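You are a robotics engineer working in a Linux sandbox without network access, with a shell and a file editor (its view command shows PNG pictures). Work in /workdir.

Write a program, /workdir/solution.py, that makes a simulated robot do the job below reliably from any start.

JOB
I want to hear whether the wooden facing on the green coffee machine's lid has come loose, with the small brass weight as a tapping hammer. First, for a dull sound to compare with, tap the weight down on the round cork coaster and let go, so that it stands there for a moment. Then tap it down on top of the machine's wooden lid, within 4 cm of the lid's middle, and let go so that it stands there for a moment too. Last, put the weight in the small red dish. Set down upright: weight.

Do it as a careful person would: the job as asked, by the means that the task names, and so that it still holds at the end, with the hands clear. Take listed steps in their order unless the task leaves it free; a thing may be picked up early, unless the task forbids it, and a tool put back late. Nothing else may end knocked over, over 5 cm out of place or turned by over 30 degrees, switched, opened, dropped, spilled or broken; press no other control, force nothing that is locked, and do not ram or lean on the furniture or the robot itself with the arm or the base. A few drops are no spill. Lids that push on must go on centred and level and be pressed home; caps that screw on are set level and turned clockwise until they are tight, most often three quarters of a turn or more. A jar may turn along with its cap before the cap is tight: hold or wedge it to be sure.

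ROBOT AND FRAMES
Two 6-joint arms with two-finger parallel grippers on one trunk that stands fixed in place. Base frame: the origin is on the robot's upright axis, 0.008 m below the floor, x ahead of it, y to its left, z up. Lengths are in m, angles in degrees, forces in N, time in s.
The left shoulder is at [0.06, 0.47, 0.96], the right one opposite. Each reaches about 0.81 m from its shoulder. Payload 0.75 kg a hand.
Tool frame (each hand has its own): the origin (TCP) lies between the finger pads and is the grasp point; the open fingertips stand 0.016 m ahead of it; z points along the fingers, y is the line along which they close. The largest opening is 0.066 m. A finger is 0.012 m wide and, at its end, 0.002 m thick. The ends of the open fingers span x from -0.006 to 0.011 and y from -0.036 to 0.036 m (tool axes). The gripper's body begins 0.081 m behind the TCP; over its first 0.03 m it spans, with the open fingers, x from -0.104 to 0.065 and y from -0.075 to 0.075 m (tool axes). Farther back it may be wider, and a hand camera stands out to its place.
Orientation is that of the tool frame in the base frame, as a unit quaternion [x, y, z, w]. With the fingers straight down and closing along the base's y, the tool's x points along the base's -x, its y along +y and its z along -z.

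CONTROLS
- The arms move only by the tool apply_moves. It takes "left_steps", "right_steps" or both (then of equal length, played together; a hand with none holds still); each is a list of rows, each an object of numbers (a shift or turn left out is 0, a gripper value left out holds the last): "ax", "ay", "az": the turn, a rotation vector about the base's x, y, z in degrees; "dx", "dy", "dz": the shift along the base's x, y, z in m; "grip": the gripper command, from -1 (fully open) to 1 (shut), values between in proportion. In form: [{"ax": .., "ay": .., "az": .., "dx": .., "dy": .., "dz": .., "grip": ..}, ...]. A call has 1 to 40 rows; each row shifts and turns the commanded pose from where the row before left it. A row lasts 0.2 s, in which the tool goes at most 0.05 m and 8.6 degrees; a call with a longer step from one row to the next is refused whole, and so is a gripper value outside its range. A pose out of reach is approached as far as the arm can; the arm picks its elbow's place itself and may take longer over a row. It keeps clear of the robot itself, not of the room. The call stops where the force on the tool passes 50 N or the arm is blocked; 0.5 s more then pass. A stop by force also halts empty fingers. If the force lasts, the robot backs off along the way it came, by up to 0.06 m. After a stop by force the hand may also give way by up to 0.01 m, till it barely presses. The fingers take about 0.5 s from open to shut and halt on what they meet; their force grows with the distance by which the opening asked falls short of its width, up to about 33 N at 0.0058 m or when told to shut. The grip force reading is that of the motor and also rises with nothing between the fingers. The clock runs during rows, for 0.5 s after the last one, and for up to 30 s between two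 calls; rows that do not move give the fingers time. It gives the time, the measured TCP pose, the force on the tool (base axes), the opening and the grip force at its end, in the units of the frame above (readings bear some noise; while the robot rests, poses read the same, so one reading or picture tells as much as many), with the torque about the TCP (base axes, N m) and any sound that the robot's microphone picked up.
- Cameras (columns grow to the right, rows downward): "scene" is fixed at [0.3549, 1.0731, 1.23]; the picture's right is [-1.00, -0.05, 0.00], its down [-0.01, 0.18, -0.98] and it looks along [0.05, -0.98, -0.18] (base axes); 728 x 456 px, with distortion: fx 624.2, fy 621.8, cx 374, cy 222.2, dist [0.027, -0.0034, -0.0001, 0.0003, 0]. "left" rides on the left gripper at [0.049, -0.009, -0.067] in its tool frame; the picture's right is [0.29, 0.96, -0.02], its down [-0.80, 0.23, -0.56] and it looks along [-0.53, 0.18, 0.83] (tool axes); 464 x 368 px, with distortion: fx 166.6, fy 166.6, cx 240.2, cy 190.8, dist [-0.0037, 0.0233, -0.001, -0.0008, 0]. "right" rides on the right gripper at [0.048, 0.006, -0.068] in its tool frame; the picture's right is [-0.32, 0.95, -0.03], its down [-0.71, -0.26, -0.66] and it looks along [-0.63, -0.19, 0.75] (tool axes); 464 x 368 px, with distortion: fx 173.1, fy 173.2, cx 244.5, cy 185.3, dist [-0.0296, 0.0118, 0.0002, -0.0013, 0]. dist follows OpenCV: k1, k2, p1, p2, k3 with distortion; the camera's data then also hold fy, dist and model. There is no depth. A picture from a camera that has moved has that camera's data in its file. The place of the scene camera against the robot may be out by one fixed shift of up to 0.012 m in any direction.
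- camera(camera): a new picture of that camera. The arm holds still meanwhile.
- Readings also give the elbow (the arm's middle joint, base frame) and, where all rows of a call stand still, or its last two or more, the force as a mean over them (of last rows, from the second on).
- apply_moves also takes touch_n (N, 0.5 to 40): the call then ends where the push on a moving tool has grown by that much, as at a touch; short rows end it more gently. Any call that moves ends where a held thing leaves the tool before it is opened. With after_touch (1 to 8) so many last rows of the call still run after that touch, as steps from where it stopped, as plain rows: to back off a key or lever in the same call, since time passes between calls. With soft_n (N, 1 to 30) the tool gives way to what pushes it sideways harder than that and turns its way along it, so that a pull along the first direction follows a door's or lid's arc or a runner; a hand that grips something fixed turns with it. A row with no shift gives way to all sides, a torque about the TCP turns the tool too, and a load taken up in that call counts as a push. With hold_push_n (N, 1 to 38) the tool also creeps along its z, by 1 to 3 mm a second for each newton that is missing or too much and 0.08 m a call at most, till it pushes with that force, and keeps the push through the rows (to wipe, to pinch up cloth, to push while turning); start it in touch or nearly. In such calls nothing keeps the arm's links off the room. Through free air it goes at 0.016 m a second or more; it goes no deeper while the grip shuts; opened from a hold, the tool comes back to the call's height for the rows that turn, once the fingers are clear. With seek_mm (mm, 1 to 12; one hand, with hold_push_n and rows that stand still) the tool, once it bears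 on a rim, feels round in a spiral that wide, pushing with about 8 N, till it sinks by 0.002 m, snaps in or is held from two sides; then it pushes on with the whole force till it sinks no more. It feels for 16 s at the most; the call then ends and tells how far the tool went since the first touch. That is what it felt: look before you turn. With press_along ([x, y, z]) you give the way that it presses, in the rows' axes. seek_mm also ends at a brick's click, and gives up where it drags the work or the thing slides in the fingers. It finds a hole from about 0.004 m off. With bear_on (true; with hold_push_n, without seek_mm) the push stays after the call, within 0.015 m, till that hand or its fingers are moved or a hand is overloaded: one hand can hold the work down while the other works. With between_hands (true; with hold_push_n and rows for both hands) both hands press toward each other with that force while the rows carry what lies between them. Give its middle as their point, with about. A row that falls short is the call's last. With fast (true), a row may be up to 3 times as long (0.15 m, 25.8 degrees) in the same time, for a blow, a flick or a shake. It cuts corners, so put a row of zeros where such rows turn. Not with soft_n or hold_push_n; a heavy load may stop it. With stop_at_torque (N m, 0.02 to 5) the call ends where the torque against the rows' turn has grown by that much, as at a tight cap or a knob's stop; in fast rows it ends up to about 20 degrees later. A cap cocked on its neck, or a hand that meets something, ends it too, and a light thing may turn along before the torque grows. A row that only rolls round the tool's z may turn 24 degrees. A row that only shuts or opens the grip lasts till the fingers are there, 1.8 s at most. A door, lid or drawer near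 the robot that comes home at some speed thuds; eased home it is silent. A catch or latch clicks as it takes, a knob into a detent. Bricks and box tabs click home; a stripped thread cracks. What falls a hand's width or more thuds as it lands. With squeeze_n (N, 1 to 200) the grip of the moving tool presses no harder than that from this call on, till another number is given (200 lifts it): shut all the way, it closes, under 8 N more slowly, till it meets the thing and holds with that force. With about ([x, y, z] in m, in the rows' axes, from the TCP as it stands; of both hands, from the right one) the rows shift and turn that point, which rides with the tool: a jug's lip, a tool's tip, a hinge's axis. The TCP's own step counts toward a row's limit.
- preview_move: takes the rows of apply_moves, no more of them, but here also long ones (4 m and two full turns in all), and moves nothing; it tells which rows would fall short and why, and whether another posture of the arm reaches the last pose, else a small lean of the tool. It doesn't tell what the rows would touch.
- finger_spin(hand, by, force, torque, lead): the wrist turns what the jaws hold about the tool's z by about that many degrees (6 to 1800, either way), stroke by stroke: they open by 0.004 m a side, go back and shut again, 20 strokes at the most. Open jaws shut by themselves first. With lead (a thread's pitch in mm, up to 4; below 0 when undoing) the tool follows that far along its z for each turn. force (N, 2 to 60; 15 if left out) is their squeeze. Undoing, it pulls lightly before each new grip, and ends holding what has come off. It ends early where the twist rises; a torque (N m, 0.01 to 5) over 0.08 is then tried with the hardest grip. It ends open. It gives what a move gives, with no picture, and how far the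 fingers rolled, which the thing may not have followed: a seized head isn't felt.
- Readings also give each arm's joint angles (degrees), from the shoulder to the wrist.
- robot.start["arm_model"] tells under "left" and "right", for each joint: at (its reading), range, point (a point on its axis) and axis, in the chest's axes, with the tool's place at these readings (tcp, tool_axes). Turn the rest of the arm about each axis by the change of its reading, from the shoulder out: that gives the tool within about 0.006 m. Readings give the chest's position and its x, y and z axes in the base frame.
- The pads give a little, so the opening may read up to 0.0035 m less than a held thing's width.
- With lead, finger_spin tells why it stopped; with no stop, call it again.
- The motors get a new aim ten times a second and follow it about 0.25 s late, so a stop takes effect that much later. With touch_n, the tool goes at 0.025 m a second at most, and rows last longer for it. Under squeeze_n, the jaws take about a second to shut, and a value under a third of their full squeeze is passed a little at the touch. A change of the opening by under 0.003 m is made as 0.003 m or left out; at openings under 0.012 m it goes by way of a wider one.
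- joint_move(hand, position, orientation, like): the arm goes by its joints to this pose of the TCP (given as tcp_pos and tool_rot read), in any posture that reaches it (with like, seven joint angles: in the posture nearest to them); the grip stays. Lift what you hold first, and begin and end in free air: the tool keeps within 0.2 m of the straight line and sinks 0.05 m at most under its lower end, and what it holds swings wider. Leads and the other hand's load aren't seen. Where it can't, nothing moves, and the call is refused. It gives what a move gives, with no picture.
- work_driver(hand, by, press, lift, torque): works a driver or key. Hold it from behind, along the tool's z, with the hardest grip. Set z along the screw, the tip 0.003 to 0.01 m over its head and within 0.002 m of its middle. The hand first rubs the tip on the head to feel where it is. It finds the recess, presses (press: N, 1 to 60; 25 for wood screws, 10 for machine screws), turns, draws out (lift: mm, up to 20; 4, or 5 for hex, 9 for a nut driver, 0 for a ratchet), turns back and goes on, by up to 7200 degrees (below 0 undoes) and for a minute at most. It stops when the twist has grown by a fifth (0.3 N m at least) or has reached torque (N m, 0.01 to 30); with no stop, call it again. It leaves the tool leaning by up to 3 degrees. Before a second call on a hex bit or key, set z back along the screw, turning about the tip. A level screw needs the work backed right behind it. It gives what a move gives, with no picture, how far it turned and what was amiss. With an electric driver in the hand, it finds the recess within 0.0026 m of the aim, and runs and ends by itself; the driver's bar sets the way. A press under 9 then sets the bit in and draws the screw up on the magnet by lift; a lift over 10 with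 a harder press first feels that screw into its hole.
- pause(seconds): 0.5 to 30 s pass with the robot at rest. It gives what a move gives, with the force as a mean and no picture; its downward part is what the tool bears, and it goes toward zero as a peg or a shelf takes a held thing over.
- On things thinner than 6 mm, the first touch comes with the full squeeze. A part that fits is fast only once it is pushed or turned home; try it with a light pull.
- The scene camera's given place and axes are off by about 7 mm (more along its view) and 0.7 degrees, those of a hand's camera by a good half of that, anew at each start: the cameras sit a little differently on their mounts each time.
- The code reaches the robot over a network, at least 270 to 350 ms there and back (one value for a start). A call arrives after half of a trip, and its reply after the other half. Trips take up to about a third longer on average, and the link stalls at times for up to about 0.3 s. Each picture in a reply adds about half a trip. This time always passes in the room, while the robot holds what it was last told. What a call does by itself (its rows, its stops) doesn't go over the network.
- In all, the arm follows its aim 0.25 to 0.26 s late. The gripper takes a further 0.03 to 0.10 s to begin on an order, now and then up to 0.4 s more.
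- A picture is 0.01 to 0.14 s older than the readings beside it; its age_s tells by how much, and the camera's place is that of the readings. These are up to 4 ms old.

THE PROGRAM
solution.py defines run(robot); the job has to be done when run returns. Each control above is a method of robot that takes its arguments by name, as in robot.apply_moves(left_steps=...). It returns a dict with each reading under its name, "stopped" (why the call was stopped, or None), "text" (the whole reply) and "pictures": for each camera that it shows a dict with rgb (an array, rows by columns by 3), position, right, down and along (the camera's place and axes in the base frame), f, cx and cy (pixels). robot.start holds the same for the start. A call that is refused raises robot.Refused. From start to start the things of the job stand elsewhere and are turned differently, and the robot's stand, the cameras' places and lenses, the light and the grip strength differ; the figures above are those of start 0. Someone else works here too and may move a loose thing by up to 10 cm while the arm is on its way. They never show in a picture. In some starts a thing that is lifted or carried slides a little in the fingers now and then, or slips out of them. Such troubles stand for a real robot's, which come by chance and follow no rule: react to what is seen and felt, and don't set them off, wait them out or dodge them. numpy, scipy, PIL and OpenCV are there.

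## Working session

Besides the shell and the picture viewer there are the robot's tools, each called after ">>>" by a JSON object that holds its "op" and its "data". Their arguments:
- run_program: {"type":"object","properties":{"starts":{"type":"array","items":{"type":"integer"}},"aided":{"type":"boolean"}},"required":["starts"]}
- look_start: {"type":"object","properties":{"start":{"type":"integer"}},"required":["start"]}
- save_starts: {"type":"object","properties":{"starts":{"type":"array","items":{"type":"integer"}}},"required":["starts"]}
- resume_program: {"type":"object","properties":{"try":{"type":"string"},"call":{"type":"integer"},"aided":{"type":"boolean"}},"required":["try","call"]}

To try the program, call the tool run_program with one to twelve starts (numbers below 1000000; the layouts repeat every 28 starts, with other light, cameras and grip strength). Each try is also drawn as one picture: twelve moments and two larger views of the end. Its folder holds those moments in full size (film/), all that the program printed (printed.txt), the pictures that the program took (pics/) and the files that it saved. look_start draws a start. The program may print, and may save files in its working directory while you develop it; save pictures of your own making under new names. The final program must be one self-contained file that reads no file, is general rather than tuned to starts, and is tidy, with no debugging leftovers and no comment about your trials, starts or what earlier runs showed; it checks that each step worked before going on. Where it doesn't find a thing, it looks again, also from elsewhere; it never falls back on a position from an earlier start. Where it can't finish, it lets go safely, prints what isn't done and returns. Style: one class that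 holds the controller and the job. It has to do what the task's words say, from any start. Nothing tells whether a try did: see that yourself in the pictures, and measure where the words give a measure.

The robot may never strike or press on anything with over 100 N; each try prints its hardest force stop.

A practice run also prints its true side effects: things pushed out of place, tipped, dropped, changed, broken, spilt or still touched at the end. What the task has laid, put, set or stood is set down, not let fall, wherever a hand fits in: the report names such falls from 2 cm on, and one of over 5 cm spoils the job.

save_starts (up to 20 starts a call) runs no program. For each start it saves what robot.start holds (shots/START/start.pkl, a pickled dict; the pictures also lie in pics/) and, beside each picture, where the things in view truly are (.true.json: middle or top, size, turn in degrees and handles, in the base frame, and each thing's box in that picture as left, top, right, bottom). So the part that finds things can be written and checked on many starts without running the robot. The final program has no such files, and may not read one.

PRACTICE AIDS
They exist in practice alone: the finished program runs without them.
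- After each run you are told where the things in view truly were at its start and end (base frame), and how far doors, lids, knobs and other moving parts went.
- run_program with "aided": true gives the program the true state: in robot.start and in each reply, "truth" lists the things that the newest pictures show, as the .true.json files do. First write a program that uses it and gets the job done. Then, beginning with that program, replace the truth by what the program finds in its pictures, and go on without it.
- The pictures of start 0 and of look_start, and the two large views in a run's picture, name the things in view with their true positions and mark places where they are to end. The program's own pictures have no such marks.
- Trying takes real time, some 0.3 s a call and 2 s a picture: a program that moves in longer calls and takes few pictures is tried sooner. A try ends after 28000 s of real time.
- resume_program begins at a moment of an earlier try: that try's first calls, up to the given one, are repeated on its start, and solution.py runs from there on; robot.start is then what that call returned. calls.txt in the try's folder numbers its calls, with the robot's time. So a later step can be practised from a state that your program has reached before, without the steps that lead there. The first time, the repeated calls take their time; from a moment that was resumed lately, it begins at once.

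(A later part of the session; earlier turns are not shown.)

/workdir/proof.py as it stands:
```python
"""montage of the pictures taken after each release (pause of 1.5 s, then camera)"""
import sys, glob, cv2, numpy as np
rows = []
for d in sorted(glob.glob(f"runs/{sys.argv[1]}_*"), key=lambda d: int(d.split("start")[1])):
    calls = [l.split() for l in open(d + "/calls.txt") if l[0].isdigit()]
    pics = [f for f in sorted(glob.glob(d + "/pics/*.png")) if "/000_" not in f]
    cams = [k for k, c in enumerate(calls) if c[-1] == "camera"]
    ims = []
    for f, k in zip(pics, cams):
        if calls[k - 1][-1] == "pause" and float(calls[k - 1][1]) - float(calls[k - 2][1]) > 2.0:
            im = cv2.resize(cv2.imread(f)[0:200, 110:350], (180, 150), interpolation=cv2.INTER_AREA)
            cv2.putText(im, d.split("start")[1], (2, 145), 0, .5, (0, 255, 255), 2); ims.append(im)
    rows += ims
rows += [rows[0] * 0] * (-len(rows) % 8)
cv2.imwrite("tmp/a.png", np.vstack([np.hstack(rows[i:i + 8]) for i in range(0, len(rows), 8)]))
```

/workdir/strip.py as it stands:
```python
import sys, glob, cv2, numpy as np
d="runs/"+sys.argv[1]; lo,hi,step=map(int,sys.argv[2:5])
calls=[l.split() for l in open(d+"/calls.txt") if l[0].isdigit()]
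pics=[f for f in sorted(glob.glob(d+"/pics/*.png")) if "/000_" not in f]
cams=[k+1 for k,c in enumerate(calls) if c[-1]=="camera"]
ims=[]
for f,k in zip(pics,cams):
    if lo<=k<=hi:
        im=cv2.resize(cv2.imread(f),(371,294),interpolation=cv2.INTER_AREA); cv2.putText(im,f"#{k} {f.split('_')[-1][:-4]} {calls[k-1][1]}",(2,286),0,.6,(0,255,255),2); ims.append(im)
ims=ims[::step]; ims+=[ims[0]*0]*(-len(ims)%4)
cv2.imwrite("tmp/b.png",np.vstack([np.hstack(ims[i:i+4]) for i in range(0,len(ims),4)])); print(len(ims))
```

>>> {"op": "run_program", "data": {"starts": [104,105,106,107,108,109,110,111,112,113,114,115], "aided": false}}

```text
start 104: the program ran to its end; ended at 292 s after 171 calls; force stops 0; side effects: none; picture: runs/021_start104/film.png
truly, at the start (base frame, m): hundred gram weight middle [0.302, 0.157, 0.839], turned -163.0 degrees; cork coaster middle [0.346, 0.038, 0.826], turned -73.0 degrees; coffee machine middle [0.642, -0.082, 0.943], turned -103.0 degrees; garlic dish middle [0.543, 0.168, 0.84], turned -79.0 degrees; kettle lid middle [0.578, -0.257, 1.041], turned to -0.0 degrees (shut 0.0, open 82.0); pantry door latch bolt middle [0.218, -0.824, 1.025], slid to -0.0 (shut 0.0, open 0.013); pantry door handle middle [0.284, -0.867, 1.026], turned to -0.0 degrees (shut 0.0, open 38.0); glass kettle middle [0.56, -0.231, 0.943], turned 126.0 degrees
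truly, at the end (base frame, m): hundred gram weight middle [0.543, 0.166, 0.846], turned -150.0 degrees; cork coaster middle [0.348, 0.033, 0.826], turned -73.0 degrees; coffee machine middle [0.642, -0.082, 0.943], turned -103.0 degrees; garlic dish middle [0.545, 0.165, 0.84], turned -79.0 degrees; kettle lid middle [0.578, -0.257, 1.041], turned to -0.0 degrees (shut 0.0, open 82.0); pantry door latch bolt middle [0.218, -0.824, 1.025], slid to -0.0 (shut 0.0, open 0.013); pantry door handle middle [0.284, -0.867, 1.026], turned to -0.0 degrees (shut 0.0, open 38.0); glass kettle middle [0.56, -0.231, 0.943], turned 126.0 degrees
truly, parts that move: kettle lid turns from 0 (shut) to 82 (open) degrees: -0 at the start, -0 to -0 on the way, -0 at the end; pantry door latch bolt slides from 0 (shut) to 13 (open) mm: -0 at the start, -0 to -0 on the way, -0 at the end; pantry door handle turns from 0 (shut) to 38 (open) degrees: -0 at the start, -0 to -0 on the way, -0 at the end; capsule lid turns from 0 (shut) to 85 (open) degrees: -0 at the start, -0 to -0 on the way, -0 at the end; kettle switch turns from 0 (shut) to 14 (open) degrees: 0 at the start, 0 to 0 on the way, 0 at the end; coffee machine lungo button slides from 0 (shut) to 3 (open) mm: -0 at the start, -0 to -0 on the way, -0 at the end; coffee machine espresso button slides from 0 (shut) to 3 (open) mm: -0 at the start, -0 to -0 on the way, -0 at the end; coffee machine power button slides from 0 (shut) to 3 (open) mm: -0 at the start, -0 to -0 on the way, -0 at the end
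Set down and let go: coaster.
Set down and let go: lid.
Set down and let go: dish.

start 105: the program ran to its end; ended at 367 s after 229 calls; force stops 0; side effects: none; picture: runs/021_start105/film.png
truly, at the start (base frame, m): hundred gram weight middle [0.403, 0.116, 0.825], turned 40.0 degrees; cork coaster middle [0.333, -0.008, 0.812], turned 74.0 degrees; coffee machine middle [0.659, 0.026, 0.927], turned -91.0 degrees; garlic dish middle [0.404, 0.253, 0.826], turned -21.0 degrees; pantry door latch bolt middle [0.409, -0.779, 1.008], slid to -0.0 (shut 0.0, open 0.012); capsule lid middle [0.592, 0.027, 1.047], turned to -0.0 degrees (shut 0.0, open 85.0); pantry door handle middle [0.482, -0.806, 1.009], turned to -0.0 degrees (shut 0.0, open 38.0)
truly, at the end (base frame, m): hundred gram weight middle [0.404, 0.253, 0.832], turned 35.0 degrees; cork coaster middle [0.302, -0.025, 0.812], turned 71.0 degrees; coffee machine middle [0.659, 0.026, 0.927], turned -91.0 degrees; garlic dish middle [0.406, 0.254, 0.826], turned -22.0 degrees; pantry door latch bolt middle [0.409, -0.779, 1.008], slid to -0.0 (shut 0.0, open 0.012); pantry door handle middle [0.482, -0.806, 1.009], turned to -0.0 degrees (shut 0.0, open 38.0)
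truly, parts that move: pantry door latch bolt slides from 0 (shut) to 12 (open) mm: -0 at the start, -0 to -0 on the way, -0 at the end; capsule lid turns from 0 (shut) to 85 (open) degrees: -0 at the start, -0 to -0 on the way, -0 at the end; pantry door handle turns from 0 (shut) to 38 (open) degrees: -0 at the start, -0 to -0 on the way, -0 at the end; kettle lid turns from 0 (shut) to 82 (open) degrees: -0 at the start, -0 to -0 on the way, -0 at the end; kettle switch turns from 0 (shut) to 14 (open) degrees: 0 at the start, 0 to 0 on the way, 0 at the end; coffee machine lungo button slides from 0 (shut) to 3 (open) mm: -0 at the start, -0 to -0 on the way, -0 at the end; coffee machine espresso button slides from 0 (shut) to 3 (open) mm: -0 at the start, -0 to -0 on the way, -0 at the end; dishwasher start button slides from 0 (shut) to 3 (open) mm: -0 at the start, -0 to -0 on the way, -0 at the end
Set down and let go: coaster.
The weight slipped out of the fingers.
Set down and let go: lid.
The weight slipped out of the fingers.
Set down and let go: dish.

start 106: the program ran to its end; ended at 325 s after 200 calls; force stops 0; side effects: none; picture: runs/021_start106/film.png
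truly, at the start (base frame, m): hundred gram weight middle [0.445, -0.008, 0.802], turned 117.0 degrees; cork coaster middle [0.327, -0.145, 0.789], turned 121.0 degrees; coffee machine middle [0.63, -0.074, 0.9], turned -104.0 degrees; garlic dish middle [0.587, 0.092, 0.802], turned -150.0 degrees; capsule lid middle [0.567, -0.058, 1.016], turned to -0.0 degrees (shut 0.0, open 85.0); kettle lid middle [0.568, -0.239, 0.993], turned to -0.0 degrees (shut 0.0, open 82.0); coffee machine lungo button middle [0.661, -0.111, 1.016], slid to -0.0 (shut 0.0, open 0.003); kettle switch middle [0.511, -0.159, 0.821], turned to 0.0 degrees (shut 0.0, open 14.0); coffee machine espresso button middle [0.668, -0.083, 1.016], slid to -0.0 (shut 0.0, open 0.003); coffee machine power button middle [0.675, -0.055, 1.016], slid to -0.0 (shut 0.0, open 0.003)
truly, at the end (base frame, m): hundred gram weight middle [0.587, 0.091, 0.808], turned 114.0 degrees; cork coaster middle [0.327, -0.145, 0.789], turned 121.0 degrees; coffee machine middle [0.63, -0.074, 0.9], turned -104.0 degrees; garlic dish middle [0.587, 0.092, 0.802], turned -150.0 degrees; pantry door latch bolt middle [0.222, -0.777, 0.978], slid to -0.0 (shut 0.0, open 0.012); kettle lid middle [0.568, -0.239, 0.993], turned to -0.0 degrees (shut 0.0, open 82.0); pantry door handle middle [0.284, -0.818, 0.979], turned to -0.0 degrees (shut 0.0, open 38.0)
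truly, parts that move: capsule lid turns from 0 (shut) to 85 (open) degrees: -0 at the start, -0 to -0 on the way, -0 at the end; kettle lid turns from 0 (shut) to 82 (open) degrees: -0 at the start, -0 to -0 on the way, -0 at the end; coffee machine lungo button slides from 0 (shut) to 3 (open) mm: -0 at the start, -0 to -0 on the way, -0 at the end; kettle switch turns from 0 (shut) to 14 (open) degrees: 0 at the start, 0 to 0 on the way, 0 at the end; coffee machine espresso button slides from 0 (shut) to 3 (open) mm: -0 at the start, -0 to -0 on the way, -0 at the end; coffee machine power button slides from 0 (shut) to 3 (open) mm: -0 at the start, -0 to -0 on the way, -0 at the end; pantry door latch bolt slides from 0 (shut) to 12 (open) mm: -0 at the start, -0 to -0 on the way, -0 at the end; pantry door handle turns from 0 (shut) to 38 (open) degrees: -0 at the start, -0 to -0 on the way, -0 at the end
Set down and let go: coaster.
Set down and let go: lid.
The weight slipped out of the fingers.
Set down and let go: dish.

start 107: the program ran to its end; ended at 285 s after 171 calls; force stops 0; side effects: none; picture: runs/021_start107/film.png
truly, at the start (base frame, m): hundred gram weight middle [0.384, 0.09, 0.812], turned -66.0 degrees; cork coaster middle [0.394, -0.115, 0.799], turned -146.0 degrees; coffee machine middle [0.651, -0.113, 0.912], turned -103.0 degrees; garlic dish middle [0.505, 0.089, 0.813], turned -57.0 degrees; capsule lid middle [0.587, -0.098, 1.031], turned to -0.0 degrees (shut 0.0, open 85.0); kettle lid middle [0.59, -0.282, 1.007], turned to -0.0 degrees (shut 0.0, open 82.0)
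truly, at the end (base frame, m): hundred gram weight middle [0.505, 0.088, 0.819], turned -46.0 degrees; cork coaster middle [0.394, -0.118, 0.799], turned -146.0 degrees; coffee machine middle [0.651, -0.113, 0.912], turned -103.0 degrees; garlic dish middle [0.505, 0.089, 0.813], turned -57.0 degrees; kettle lid middle [0.59, -0.282, 1.007], turned to -0.0 degrees (shut 0.0, open 82.0); pantry door latch bolt middle [0.243, -0.835, 0.992], slid to -0.0 (shut 0.0, open 0.012); pantry door handle middle [0.307, -0.876, 0.993], turned to -0.0 degrees (shut 0.0, open 38.0)
truly, parts that move: capsule lid turns from 0 (shut) to 85 (open) degrees: -0 at the start, -0 to -0 on the way, -0 at the end; kettle lid turns from 0 (shut) to 82 (open) degrees: -0 at the start, -0 to -0 on the way, -0 at the end; dishwasher programme dial turns from 0 (shut) to 120 (open) degrees: 0 at the start, 0 to 0 on the way, 0 at the end; kettle switch turns from 0 (shut) to 14 (open) degrees: 0 at the start, 0 to 0 on the way, 0 at the end; coffee machine lungo button slides from 0 (shut) to 3 (open) mm: -0 at the start, -0 to -0 on the way, -0 at the end; coffee machine espresso button slides from 0 (shut) to 3 (open) mm: -0 at the start, -0 to -0 on the way, -0 at the end; coffee machine power button slides from 0 (shut) to 3 (open) mm: -0 at the start, -0 to -0 on the way, -0 at the end; pantry door latch bolt slides from 0 (shut) to 12 (open) mm: -0 at the start, -0 to -0 on the way, -0 at the end
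Set down and let go: coaster.
Set down and let go: lid.
Set down and let go: dish.

start 108: the program ran to its end; ended at 300 s after 168 calls; force stops 0; side effects: none; picture: runs/021_start108/film.png
truly, at the start (base frame, m): hundred gram weight middle [0.379, -0.011, 0.804], turned -57.0 degrees; cork coaster middle [0.361, -0.15, 0.791], turned 10.0 degrees; coffee machine middle [0.552, -0.077, 0.902], turned -86.0 degrees; garlic dish middle [0.527, 0.109, 0.804], turned 61.0 degrees; capsule lid middle [0.488, -0.081, 1.018], turned to -0.0 degrees (shut 0.0, open 85.0); coffee machine lungo button middle [0.594, -0.103, 1.018], slid to -0.0 (shut 0.0, open 0.003); coffee machine espresso button middle [0.592, -0.074, 1.018], slid to -0.0 (shut 0.0, open 0.003); coffee machine power button middle [0.59, -0.046, 1.018], slid to -0.0 (shut 0.0, open 0.003); kettle lid middle [0.609, -0.294, 0.995], turned to -0.0 degrees (shut 0.0, open 82.0); water tank lid middle [0.659, -0.07, 1.012], turned -79.0 degrees; tap spout middle [0.674, 0.598, 1.039], turned to 0.0 degrees (shut 0.0, open 60.0); kettle switch middle [0.539, -0.226, 0.823], turned to 0.0 degrees (shut 0.0, open 14.0)
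truly, at the end (base frame, m): hundred gram weight middle [0.528, 0.109, 0.81], turned -40.0 degrees; cork coaster middle [0.362, -0.15, 0.791], turned 10.0 degrees; coffee machine middle [0.552, -0.077, 0.902], turned -86.0 degrees; garlic dish middle [0.527, 0.109, 0.805], turned 61.0 degrees; kettle lid middle [0.609, -0.294, 0.995], turned to -0.0 degrees (shut 0.0, open 82.0); tap spout middle [0.674, 0.598, 1.039], turned to 0.0 degrees (shut 0.0, open 60.0)
truly, parts that move: capsule lid turns from 0 (shut) to 85 (open) degrees: -0 at the start, -0 to -0 on the way, -0 at the end; coffee machine lungo button slides from 0 (shut) to 3 (open) mm: -0 at the start, -0 to -0 on the way, -0 at the end; coffee machine espresso button slides from 0 (shut) to 3 (open) mm: -0 at the start, -0 to -0 on the way, -0 at the end; coffee machine power button slides from 0 (shut) to 3 (open) mm: -0 at the start, -0 to -0 on the way, -0 at the end; kettle lid turns from 0 (shut) to 82 (open) degrees: -0 at the start, -0 to -0 on the way, -0 at the end; tap spout turns from 0 (shut) to 60 (open) degrees: 0 at the start, 0 to 0 on the way, 0 at the end; kettle switch turns from 0 (shut) to 14 (open) degrees: 0 at the start, 0 to 0 on the way, 0 at the end; dishwasher programme dial turns from 0 (shut) to 120 (open) degrees: 0 at the start, 0 to 0 on the way, 0 at the end
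Set down and let go: coaster.
Set down and let go: lid.
Set down and let go: dish.

start 109: the program ran to its end; ended at 156 s after 86 calls; force stops 0; side effects: weight tipped; cork coaster tipped; weight on the floor; cork coaster was pushed out of place; cork coaster is still touched; weight was dropped, not set down; picture: runs/021_start109/film.png
truly, at the start (base frame, m): hundred gram weight middle [0.401, -0.007, 0.814], turned -172.0 degrees; cork coaster middle [0.3, -0.029, 0.801], turned -55.0 degrees; coffee machine middle [0.631, -0.045, 0.914], turned -100.0 degrees; garlic dish middle [0.451, 0.101, 0.815], turned -174.0 degrees; capsule lid middle [0.566, -0.034, 1.034], turned to -0.0 degrees (shut 0.0, open 85.0); kettle lid middle [0.579, -0.218, 1.01], turned to -0.0 degrees (shut 0.0, open 82.0); coffee machine lungo button middle [0.666, -0.081, 1.033], slid to -0.0 (shut 0.0, open 0.003); kettle switch middle [0.516, -0.14, 0.834], turned to 0.0 degrees (shut 0.0, open 14.0); coffee machine espresso button middle [0.671, -0.052, 1.033], slid to -0.0 (shut 0.0, open 0.003)
truly, at the end (base frame, m): cork coaster middle [0.148, -0.056, 0.085], turned -112.0 degrees; coffee machine middle [0.631, -0.045, 0.914], turned -100.0 degrees; garlic dish middle [0.451, 0.101, 0.815], turned -174.0 degrees; pantry door latch bolt middle [0.263, -0.792, 0.995], slid to -0.0 (shut 0.0, open 0.012); pantry door handle middle [0.329, -0.829, 0.996], turned to -0.0 degrees (shut 0.0, open 38.0); kettle lid middle [0.579, -0.218, 1.01], turned to -0.0 degrees (shut 0.0, open 82.0)
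truly, parts that move: capsule lid turns from 0 (shut) to 85 (open) degrees: -0 at the start, -0 to -0 on the way, -0 at the end; kettle lid turns from 0 (shut) to 82 (open) degrees: -0 at the start, -0 to -0 on the way, -0 at the end; coffee machine lungo button slides from 0 (shut) to 3 (open) mm: -0 at the start, -0 to -0 on the way, -0 at the end; kettle switch turns from 0 (shut) to 14 (open) degrees: 0 at the start, 0 to 0 on the way, 0 at the end; coffee machine espresso button slides from 0 (shut) to 3 (open) mm: -0 at the start, -0 to -0 on the way, -0 at the end; coffee machine power button slides from 0 (shut) to 3 (open) mm: -0 at the start, -0 to -0 on the way, -0 at the end; pantry door latch bolt slides from 0 (shut) to 12 (open) mm: -0 at the start, -0 to -0 on the way, -0 at the end; pantry door handle turns from 0 (shut) to 38 (open) degrees: -0 at the start, -0 to -0 on the way, -0 at the end
The weight slipped out of the fingers.
Not done: coaster, lid, dish (the weight is not to be seen).

start 110: the program ran to its end; ended at 292 s after 171 calls; force stops 0; side effects: none; picture: runs/021_start110/film.png
truly, at the start (base frame, m): hundred gram weight middle [0.423, 0.157, 0.846], turned -154.0 degrees; cork coaster middle [0.315, -0.097, 0.833], turned 11.0 degrees; coffee machine middle [0.639, 0.115, 0.95], turned -74.0 degrees; garlic dish middle [0.449, 0.286, 0.847], turned 121.0 degrees; pantry door latch bolt middle [0.338, -0.766, 1.032], slid to -0.0 (shut 0.0, open 0.013); pantry door handle middle [0.41, -0.797, 1.033], turned to -0.0 degrees (shut 0.0, open 38.0)
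truly, at the end (base frame, m): hundred gram weight middle [0.45, 0.285, 0.853], turned -119.0 degrees; cork coaster middle [0.32, -0.098, 0.833], turned 11.0 degrees; coffee machine middle [0.639, 0.115, 0.95], turned -74.0 degrees; garlic dish middle [0.45, 0.285, 0.847], turned 121.0 degrees; pantry door latch bolt middle [0.338, -0.766, 1.032], slid to -0.0 (shut 0.0, open 0.013); pantry door handle middle [0.41, -0.797, 1.033], turned to -0.0 degrees (shut 0.0, open 38.0)
truly, parts that move: pantry door latch bolt slides from 0 (shut) to 13 (open) mm: -0 at the start, -0 to -0 on the way, -0 at the end; pantry door handle turns from 0 (shut) to 38 (open) degrees: -0 at the start, -0 to -0 on the way, -0 at the end; kettle lid turns from 0 (shut) to 82 (open) degrees: -0 at the start, -0 to -0 on the way, -0 at the end; kettle switch turns from 0 (shut) to 14 (open) degrees: 0 at the start, 0 to 0 on the way, 0 at the end; capsule lid turns from 0 (shut) to 85 (open) degrees: -0 at the start, -0 to -0 on the way, -0 at the end; coffee machine lungo button slides from 0 (shut) to 3 (open) mm: -0 at the start, -0 to -0 on the way, -0 at the end; coffee machine espresso button slides from 0 (shut) to 3 (open) mm: -0 at the start, -0 to -0 on the way, -0 at the end; coffee machine power button slides from 0 (shut) to 3 (open) mm: -0 at the start, -0 to -0 on the way, -0 at the end
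Set down and let go: coaster.
Set down and let go: lid.
Set down and let go: dish.

start 111: the program ran to its end; ended at 271 s after 163 calls; force stops 0; side effects: none; picture: runs/021_start111/film.png
truly, at the start (base frame, m): hundred gram weight middle [0.339, 0.122, 0.845], turned 128.0 degrees; cork coaster middle [0.396, -0.052, 0.832], turned 156.0 degrees; coffee machine middle [0.651, 0.024, 0.948], turned -93.0 degrees; garlic dish middle [0.578, 0.158, 0.846], turned 37.0 degrees; pantry door latch bolt middle [0.348, -0.827, 1.03], slid to -0.0 (shut 0.0, open 0.013); kettle lid middle [0.617, -0.214, 1.046], turned to -0.0 degrees (shut 0.0, open 82.0); pantry door handle middle [0.419, -0.859, 1.031], turned to -0.0 degrees (shut 0.0, open 38.0)
truly, at the end (base frame, m): hundred gram weight middle [0.576, 0.157, 0.852], turned 149.0 degrees; cork coaster middle [0.397, -0.052, 0.832], turned 156.0 degrees; coffee machine middle [0.651, 0.024, 0.948], turned -93.0 degrees; garlic dish middle [0.577, 0.157, 0.846], turned 36.0 degrees; pantry door latch bolt middle [0.348, -0.827, 1.03], slid to -0.0 (shut 0.0, open 0.013); kettle lid middle [0.617, -0.214, 1.046], turned to -0.0 degrees (shut 0.0, open 82.0); pantry door handle middle [0.419, -0.859, 1.031], turned to -0.0 degrees (shut 0.0, open 38.0)
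truly, parts that move: pantry door latch bolt slides from 0 (shut) to 13 (open) mm: -0 at the start, -0 to -0 on the way, -0 at the end; kettle lid turns from 0 (shut) to 82 (open) degrees: -0 at the start, -0 to -0 on the way, -0 at the end; pantry door handle turns from 0 (shut) to 38 (open) degrees: -0 at the start, -0 to -0 on the way, -0 at the end; capsule lid turns from 0 (shut) to 85 (open) degrees: -0 at the start, -0 to -0 on the way, -0 at the end; kettle switch turns from 0 (shut) to 14 (open) degrees: 0 at the start, 0 to 0 on the way, 0 at the end; coffee machine lungo button slides from 0 (shut) to 3 (open) mm: -0 at the start, -0 to -0 on the way, -0 at the end; coffee machine espresso button slides from 0 (shut) to 3 (open) mm: -0 at the start, -0 to -0 on the way, -0 at the end; coffee machine power button slides from 0 (shut) to 3 (open) mm: -0 at the start, -0 to -0 on the way, -0 at the end
Set down and let go: coaster.
Set down and let go: lid.
Set down and let go: dish.

start 112: the program ran to its end; ended at 291 s after 170 calls; force stops 0; side effects: none; picture: runs/021_start112/film.png
truly, at the start (base frame, m): hundred gram weight middle [0.428, 0.042, 0.806], turned 12.0 degrees; cork coaster middle [0.319, -0.041, 0.794], turned 158.0 degrees; coffee machine middle [0.611, -0.038, 0.904], turned -97.0 degrees; garlic dish middle [0.432, 0.181, 0.807], turned 147.0 degrees; capsule lid middle [0.547, -0.03, 1.02], turned to -0.0 degrees (shut 0.0, open 85.0); kettle lid middle [0.57, -0.209, 0.997], turned to -0.0 degrees (shut 0.0, open 82.0); coffee machine lungo button middle [0.647, -0.071, 1.02], slid to -0.0 (shut 0.0, open 0.003); coffee machine espresso button middle [0.65, -0.042, 1.02], slid to -0.0 (shut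 0.0, open 0.003); kettle switch middle [0.504, -0.136, 0.826], turned to 0.0 degrees (shut 0.0, open 14.0); coffee machine power button middle [0.654, -0.014, 1.02], slid to -0.0 (shut 0.0, open 0.003); glass kettle middle [0.55, -0.186, 0.904], turned 133.0 degrees; dishwasher programme dial middle [0.228, 0.173, 0.736], turned to 0.0 degrees (shut 0.0, open 120.0)
truly, at the end (base frame, m): hundred gram weight middle [0.434, 0.179, 0.813], turned 14.0 degrees; cork coaster middle [0.317, -0.041, 0.794], turned 159.0 degrees; coffee machine middle [0.611, -0.038, 0.904], turned -97.0 degrees; garlic dish middle [0.432, 0.181, 0.807], turned 147.0 degrees; pantry door latch bolt middle [0.293, -0.783, 0.983], slid to -0.0 (shut 0.0, open 0.012); pantry door handle middle [0.36, -0.815, 0.983], turned to -0.0 degrees (shut 0.0, open 38.0); kettle lid middle [0.57, -0.209, 0.997], turned to -0.0 degrees (shut 0.0, open 82.0)
truly, parts that move: capsule lid turns from 0 (shut) to 85 (open) degrees: -0 at the start, -0 to -0 on the way, -0 at the end; kettle lid turns from 0 (shut) to 82 (open) degrees: -0 at the start, -0 to -0 on the way, -0 at the end; coffee machine lungo button slides from 0 (shut) to 3 (open) mm: -0 at the start, -0 to -0 on the way, -0 at the end; coffee machine espresso button slides from 0 (shut) to 3 (open) mm: -0 at the start, -0 to -0 on the way, -0 at the end; kettle switch turns from 0 (shut) to 14 (open) degrees: 0 at the start, 0 to 0 on the way, 0 at the end; coffee machine power button slides from 0 (shut) to 3 (open) mm: -0 at the start, -0 to -0 on the way, -0 at the end; dishwasher programme dial turns from 0 (shut) to 120 (open) degrees: 0 at the start, 0 to 0 on the way, 0 at the end; tap spout turns from 0 (shut) to 60 (open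) degrees: 0 at the start, 0 to 0 on the way, 0 at the end
Set down and let go: coaster.
Set down and let go: lid.
Set down and let go: dish.

start 113: the program ran to its end; ended at 224 s after 134 calls; force stops 0; side effects: none; picture: runs/021_start113/film.png
truly, at the start (base frame, m): hundred gram weight middle [0.299, 0.144, 0.804], turned 23.0 degrees; cork coaster middle [0.28, -0.012, 0.791], turned 100.0 degrees; coffee machine middle [0.568, -0.049, 0.901], turned -96.0 degrees; garlic dish middle [0.389, 0.128, 0.804], turned 178.0 degrees; capsule lid middle [0.504, -0.042, 1.017], turned to -0.0 degrees (shut 0.0, open 85.0); kettle lid middle [0.528, -0.22, 0.994], turned to -0.0 degrees (shut 0.0, open 82.0); coffee machine lungo button middle [0.604, -0.082, 1.017], slid to -0.0 (shut 0.0, open 0.003); coffee machine espresso button middle [0.607, -0.054, 1.017], slid to -0.0 (shut 0.0, open 0.003); coffee machine power button middle [0.61, -0.025, 1.017], slid to -0.0 (shut 0.0, open 0.003); kettle switch middle [0.462, -0.149, 0.823], turned to 0.0 degrees (shut 0.0, open 14.0); glass kettle middle [0.508, -0.198, 0.901], turned 133.0 degrees; sealed box of medium roast capsules middle [0.674, 0.167, 0.993], turned -89.0 degrees; water tank lid middle [0.674, -0.061, 1.012], turned -89.0 degrees
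truly, at the end (base frame, m): hundred gram weight middle [0.386, 0.121, 0.81], turned 15.0 degrees; cork coaster middle [0.28, -0.012, 0.791], turned 100.0 degrees; coffee machine middle [0.568, -0.049, 0.901], turned -96.0 degrees; garlic dish middle [0.386, 0.122, 0.804], turned 176.0 degrees; pantry door latch bolt middle [0.255, -0.795, 0.979], slid to -0.0 (shut 0.0, open 0.012); kettle lid middle [0.528, -0.22, 0.994], turned to -0.0 degrees (shut 0.0, open 82.0); pantry door handle middle [0.322, -0.828, 0.98], turned to -0.0 degrees (shut 0.0, open 38.0); tap spout middle [0.633, 0.665, 1.039], turned to 0.0 degrees (shut 0.0, open 60.0)
truly, parts that move: capsule lid turns from 0 (shut) to 85 (open) degrees: -0 at the start, -0 to -0 on the way, -0 at the end; kettle lid turns from 0 (shut) to 82 (open) degrees: -0 at the start, -0 to -0 on the way, -0 at the end; coffee machine lungo button slides from 0 (shut) to 3 (open) mm: -0 at the start, -0 to -0 on the way, -0 at the end; coffee machine espresso button slides from 0 (shut) to 3 (open) mm: -0 at the start, -0 to -0 on the way, -0 at the end; coffee machine power button slides from 0 (shut) to 3 (open) mm: -0 at the start, -0 to -0 on the way, -0 at the end; kettle switch turns from 0 (shut) to 14 (open) degrees: 0 at the start, 0 to 0 on the way, 0 at the end; tap spout turns from 0 (shut) to 60 (open) degrees: 0 at the start, 0 to 0 on the way, 0 at the end; pantry light switch turns from -5 (shut) to 5 (open) degrees: -5 at the start, -5 to -5 on the way, -5 at the end
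Set down and let go: coaster.
Set down and let go: lid.
Set down and let go: dish.

start 114: the program ran to its end; ended at 295 s after 169 calls; force stops 0; side effects: none; picture: runs/021_start114/film.png
truly, at the start (base frame, m): hundred gram weight middle [0.3, 0.116, 0.8], turned -163.0 degrees; cork coaster middle [0.288, -0.093, 0.788], turned 79.0 degrees; coffee machine middle [0.619, -0.046, 0.899], turned -97.0 degrees; garlic dish middle [0.538, 0.11, 0.801], turned 143.0 degrees; capsule lid middle [0.554, -0.039, 1.016], turned to -0.0 degrees (shut 0.0, open 85.0); pantry door latch bolt middle [0.299, -0.798, 0.978], slid to -0.0 (shut 0.0, open 0.012); pantry door handle middle [0.366, -0.831, 0.979], turned to -0.0 degrees (shut 0.0, open 38.0); kettle lid middle [0.578, -0.219, 0.993], turned to -0.0 degrees (shut 0.0, open 82.0); dishwasher programme dial middle [0.232, 0.166, 0.729], turned to 0.0 degrees (shut 0.0, open 120.0)
truly, at the end (base frame, m): hundred gram weight middle [0.539, 0.111, 0.807], turned -163.0 degrees; cork coaster middle [0.289, -0.096, 0.788], turned 79.0 degrees; coffee machine middle [0.619, -0.046, 0.899], turned -97.0 degrees; garlic dish middle [0.539, 0.111, 0.801], turned 143.0 degrees; pantry door latch bolt middle [0.299, -0.798, 0.978], slid to -0.0 (shut 0.0, open 0.012); pantry door handle middle [0.366, -0.831, 0.979], turned to -0.0 degrees (shut 0.0, open 38.0); kettle lid middle [0.578, -0.219, 0.993], turned to -0.0 degrees (shut 0.0, open 82.0)
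truly, parts that move: capsule lid turns from 0 (shut) to 85 (open) degrees: -0 at the start, -0 to -0 on the way, -0 at the end; pantry door latch bolt slides from 0 (shut) to 12 (open) mm: -0 at the start, -0 to -0 on the way, -0 at the end; pantry door handle turns from 0 (shut) to 38 (open) degrees: -0 at the start, -0 to -0 on the way, -0 at the end; kettle lid turns from 0 (shut) to 82 (open) degrees: -0 at the start, -0 to -0 on the way, -0 at the end; dishwasher programme dial turns from 0 (shut) to 120 (open) degrees: 0 at the start, 0 to 0 on the way, 0 at the end; coffee machine lungo button slides from 0 (shut) to 3 (open) mm: -0 at the start, -0 to -0 on the way, -0 at the end; kettle switch turns from 0 (shut) to 14 (open) degrees: 0 at the start, 0 to 0 on the way, 0 at the end; coffee machine espresso button slides from 0 (shut) to 3 (open) mm: -0 at the start, -0 to -0 on the way, -0 at the end
Set down and let go: coaster.
Set down and let go: lid.
Set down and let go: dish.

start 115: the program ran to its end; ended at 294 s after 167 calls; force stops 0; side effects: none; picture: runs/021_start115/film.png
truly, at the start (base frame, m): hundred gram weight middle [0.353, 0.023, 0.835], turned -72.0 degrees; cork coaster middle [0.403, -0.143, 0.821], turned -101.0 degrees; coffee machine middle [0.622, -0.053, 0.938], turned -96.0 degrees; garlic dish middle [0.439, 0.121, 0.835], turned -85.0 degrees; kettle lid middle [0.58, -0.233, 1.036], turned to -0.0 degrees (shut 0.0, open 82.0); pantry door latch bolt middle [0.295, -0.842, 1.02], slid to -0.0 (shut 0.0, open 0.013); pantry door handle middle [0.366, -0.876, 1.021], turned to -0.0 degrees (shut 0.0, open 38.0)
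truly, at the end (base frame, m): hundred gram weight middle [0.44, 0.118, 0.841], turned -62.0 degrees; cork coaster middle [0.403, -0.143, 0.821], turned -101.0 degrees; coffee machine middle [0.622, -0.053, 0.938], turned -96.0 degrees; garlic dish middle [0.44, 0.12, 0.835], turned -85.0 degrees; kettle lid middle [0.58, -0.233, 1.036], turned to -0.0 degrees (shut 0.0, open 82.0); pantry door latch bolt middle [0.295, -0.842, 1.02], slid to -0.0 (shut 0.0, open 0.013); pantry door handle middle [0.366, -0.876, 1.021], turned to -0.0 degrees (shut 0.0, open 38.0)
truly, parts that move: kettle lid turns from 0 (shut) to 82 (open) degrees: -0 at the start, -0 to -0 on the way, -0 at the end; pantry door latch bolt slides from 0 (shut) to 13 (open) mm: -0 at the start, -0 to -0 on the way, -0 at the end; pantry door handle turns from 0 (shut) to 38 (open) degrees: -0 at the start, -0 to -0 on the way, -0 at the end; capsule lid turns from 0 (shut) to 85 (open) degrees: -0 at the start, -0 to -0 on the way, -0 at the end; kettle switch turns from 0 (shut) to 14 (open) degrees: 0 at the start, 0 to 0 on the way, 0 at the end; coffee machine lungo button slides from 0 (shut) to 3 (open) mm: -0 at the start, -0 to -0 on the way, -0 at the end; coffee machine espresso button slides from 0 (shut) to 3 (open) mm: -0 at the start, -0 to -0 on the way, -0 at the end; coffee machine power button slides from 0 (shut) to 3 (open) mm: -0 at the start, -0 to -0 on the way, -0 at the end
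Set down and let go: coaster.
Set down and let go: lid.
Set down and let go: dish.
```

```bash
cd /workdir && sed -n '36,52p' runs/021_start109/calls.txt | tr '\n' ';'; ls runs/021_start109/film; python3 proof.py 021; python3 strip.py 021_start109 28 60 1
```

```text
36 69.5 s apply_moves;37 69.9 s camera;38 71.7 s apply_moves;39 72.0 s camera;40 74.4 s apply_moves;41 76.9 s apply_moves;42 78.8 s apply_moves;43 81.0 s apply_moves;44 82.5 s apply_moves;45 83.6 s joint_move;46 85.6 s apply_moves;47 87.7 s apply_moves;48 89.7 s apply_moves;49 90.1 s camera;50 92.2 s apply_moves;51 94.3 s apply_moves;52 95.6 s pause;00_0s.png
01_12s.png
02_27s.png
03_45s.png
04_59s.png
05_70s.png
06_82s.png
07_94s.png
08_108s.png
09_129s.png
10_146s.png
11_156s.png
8
```

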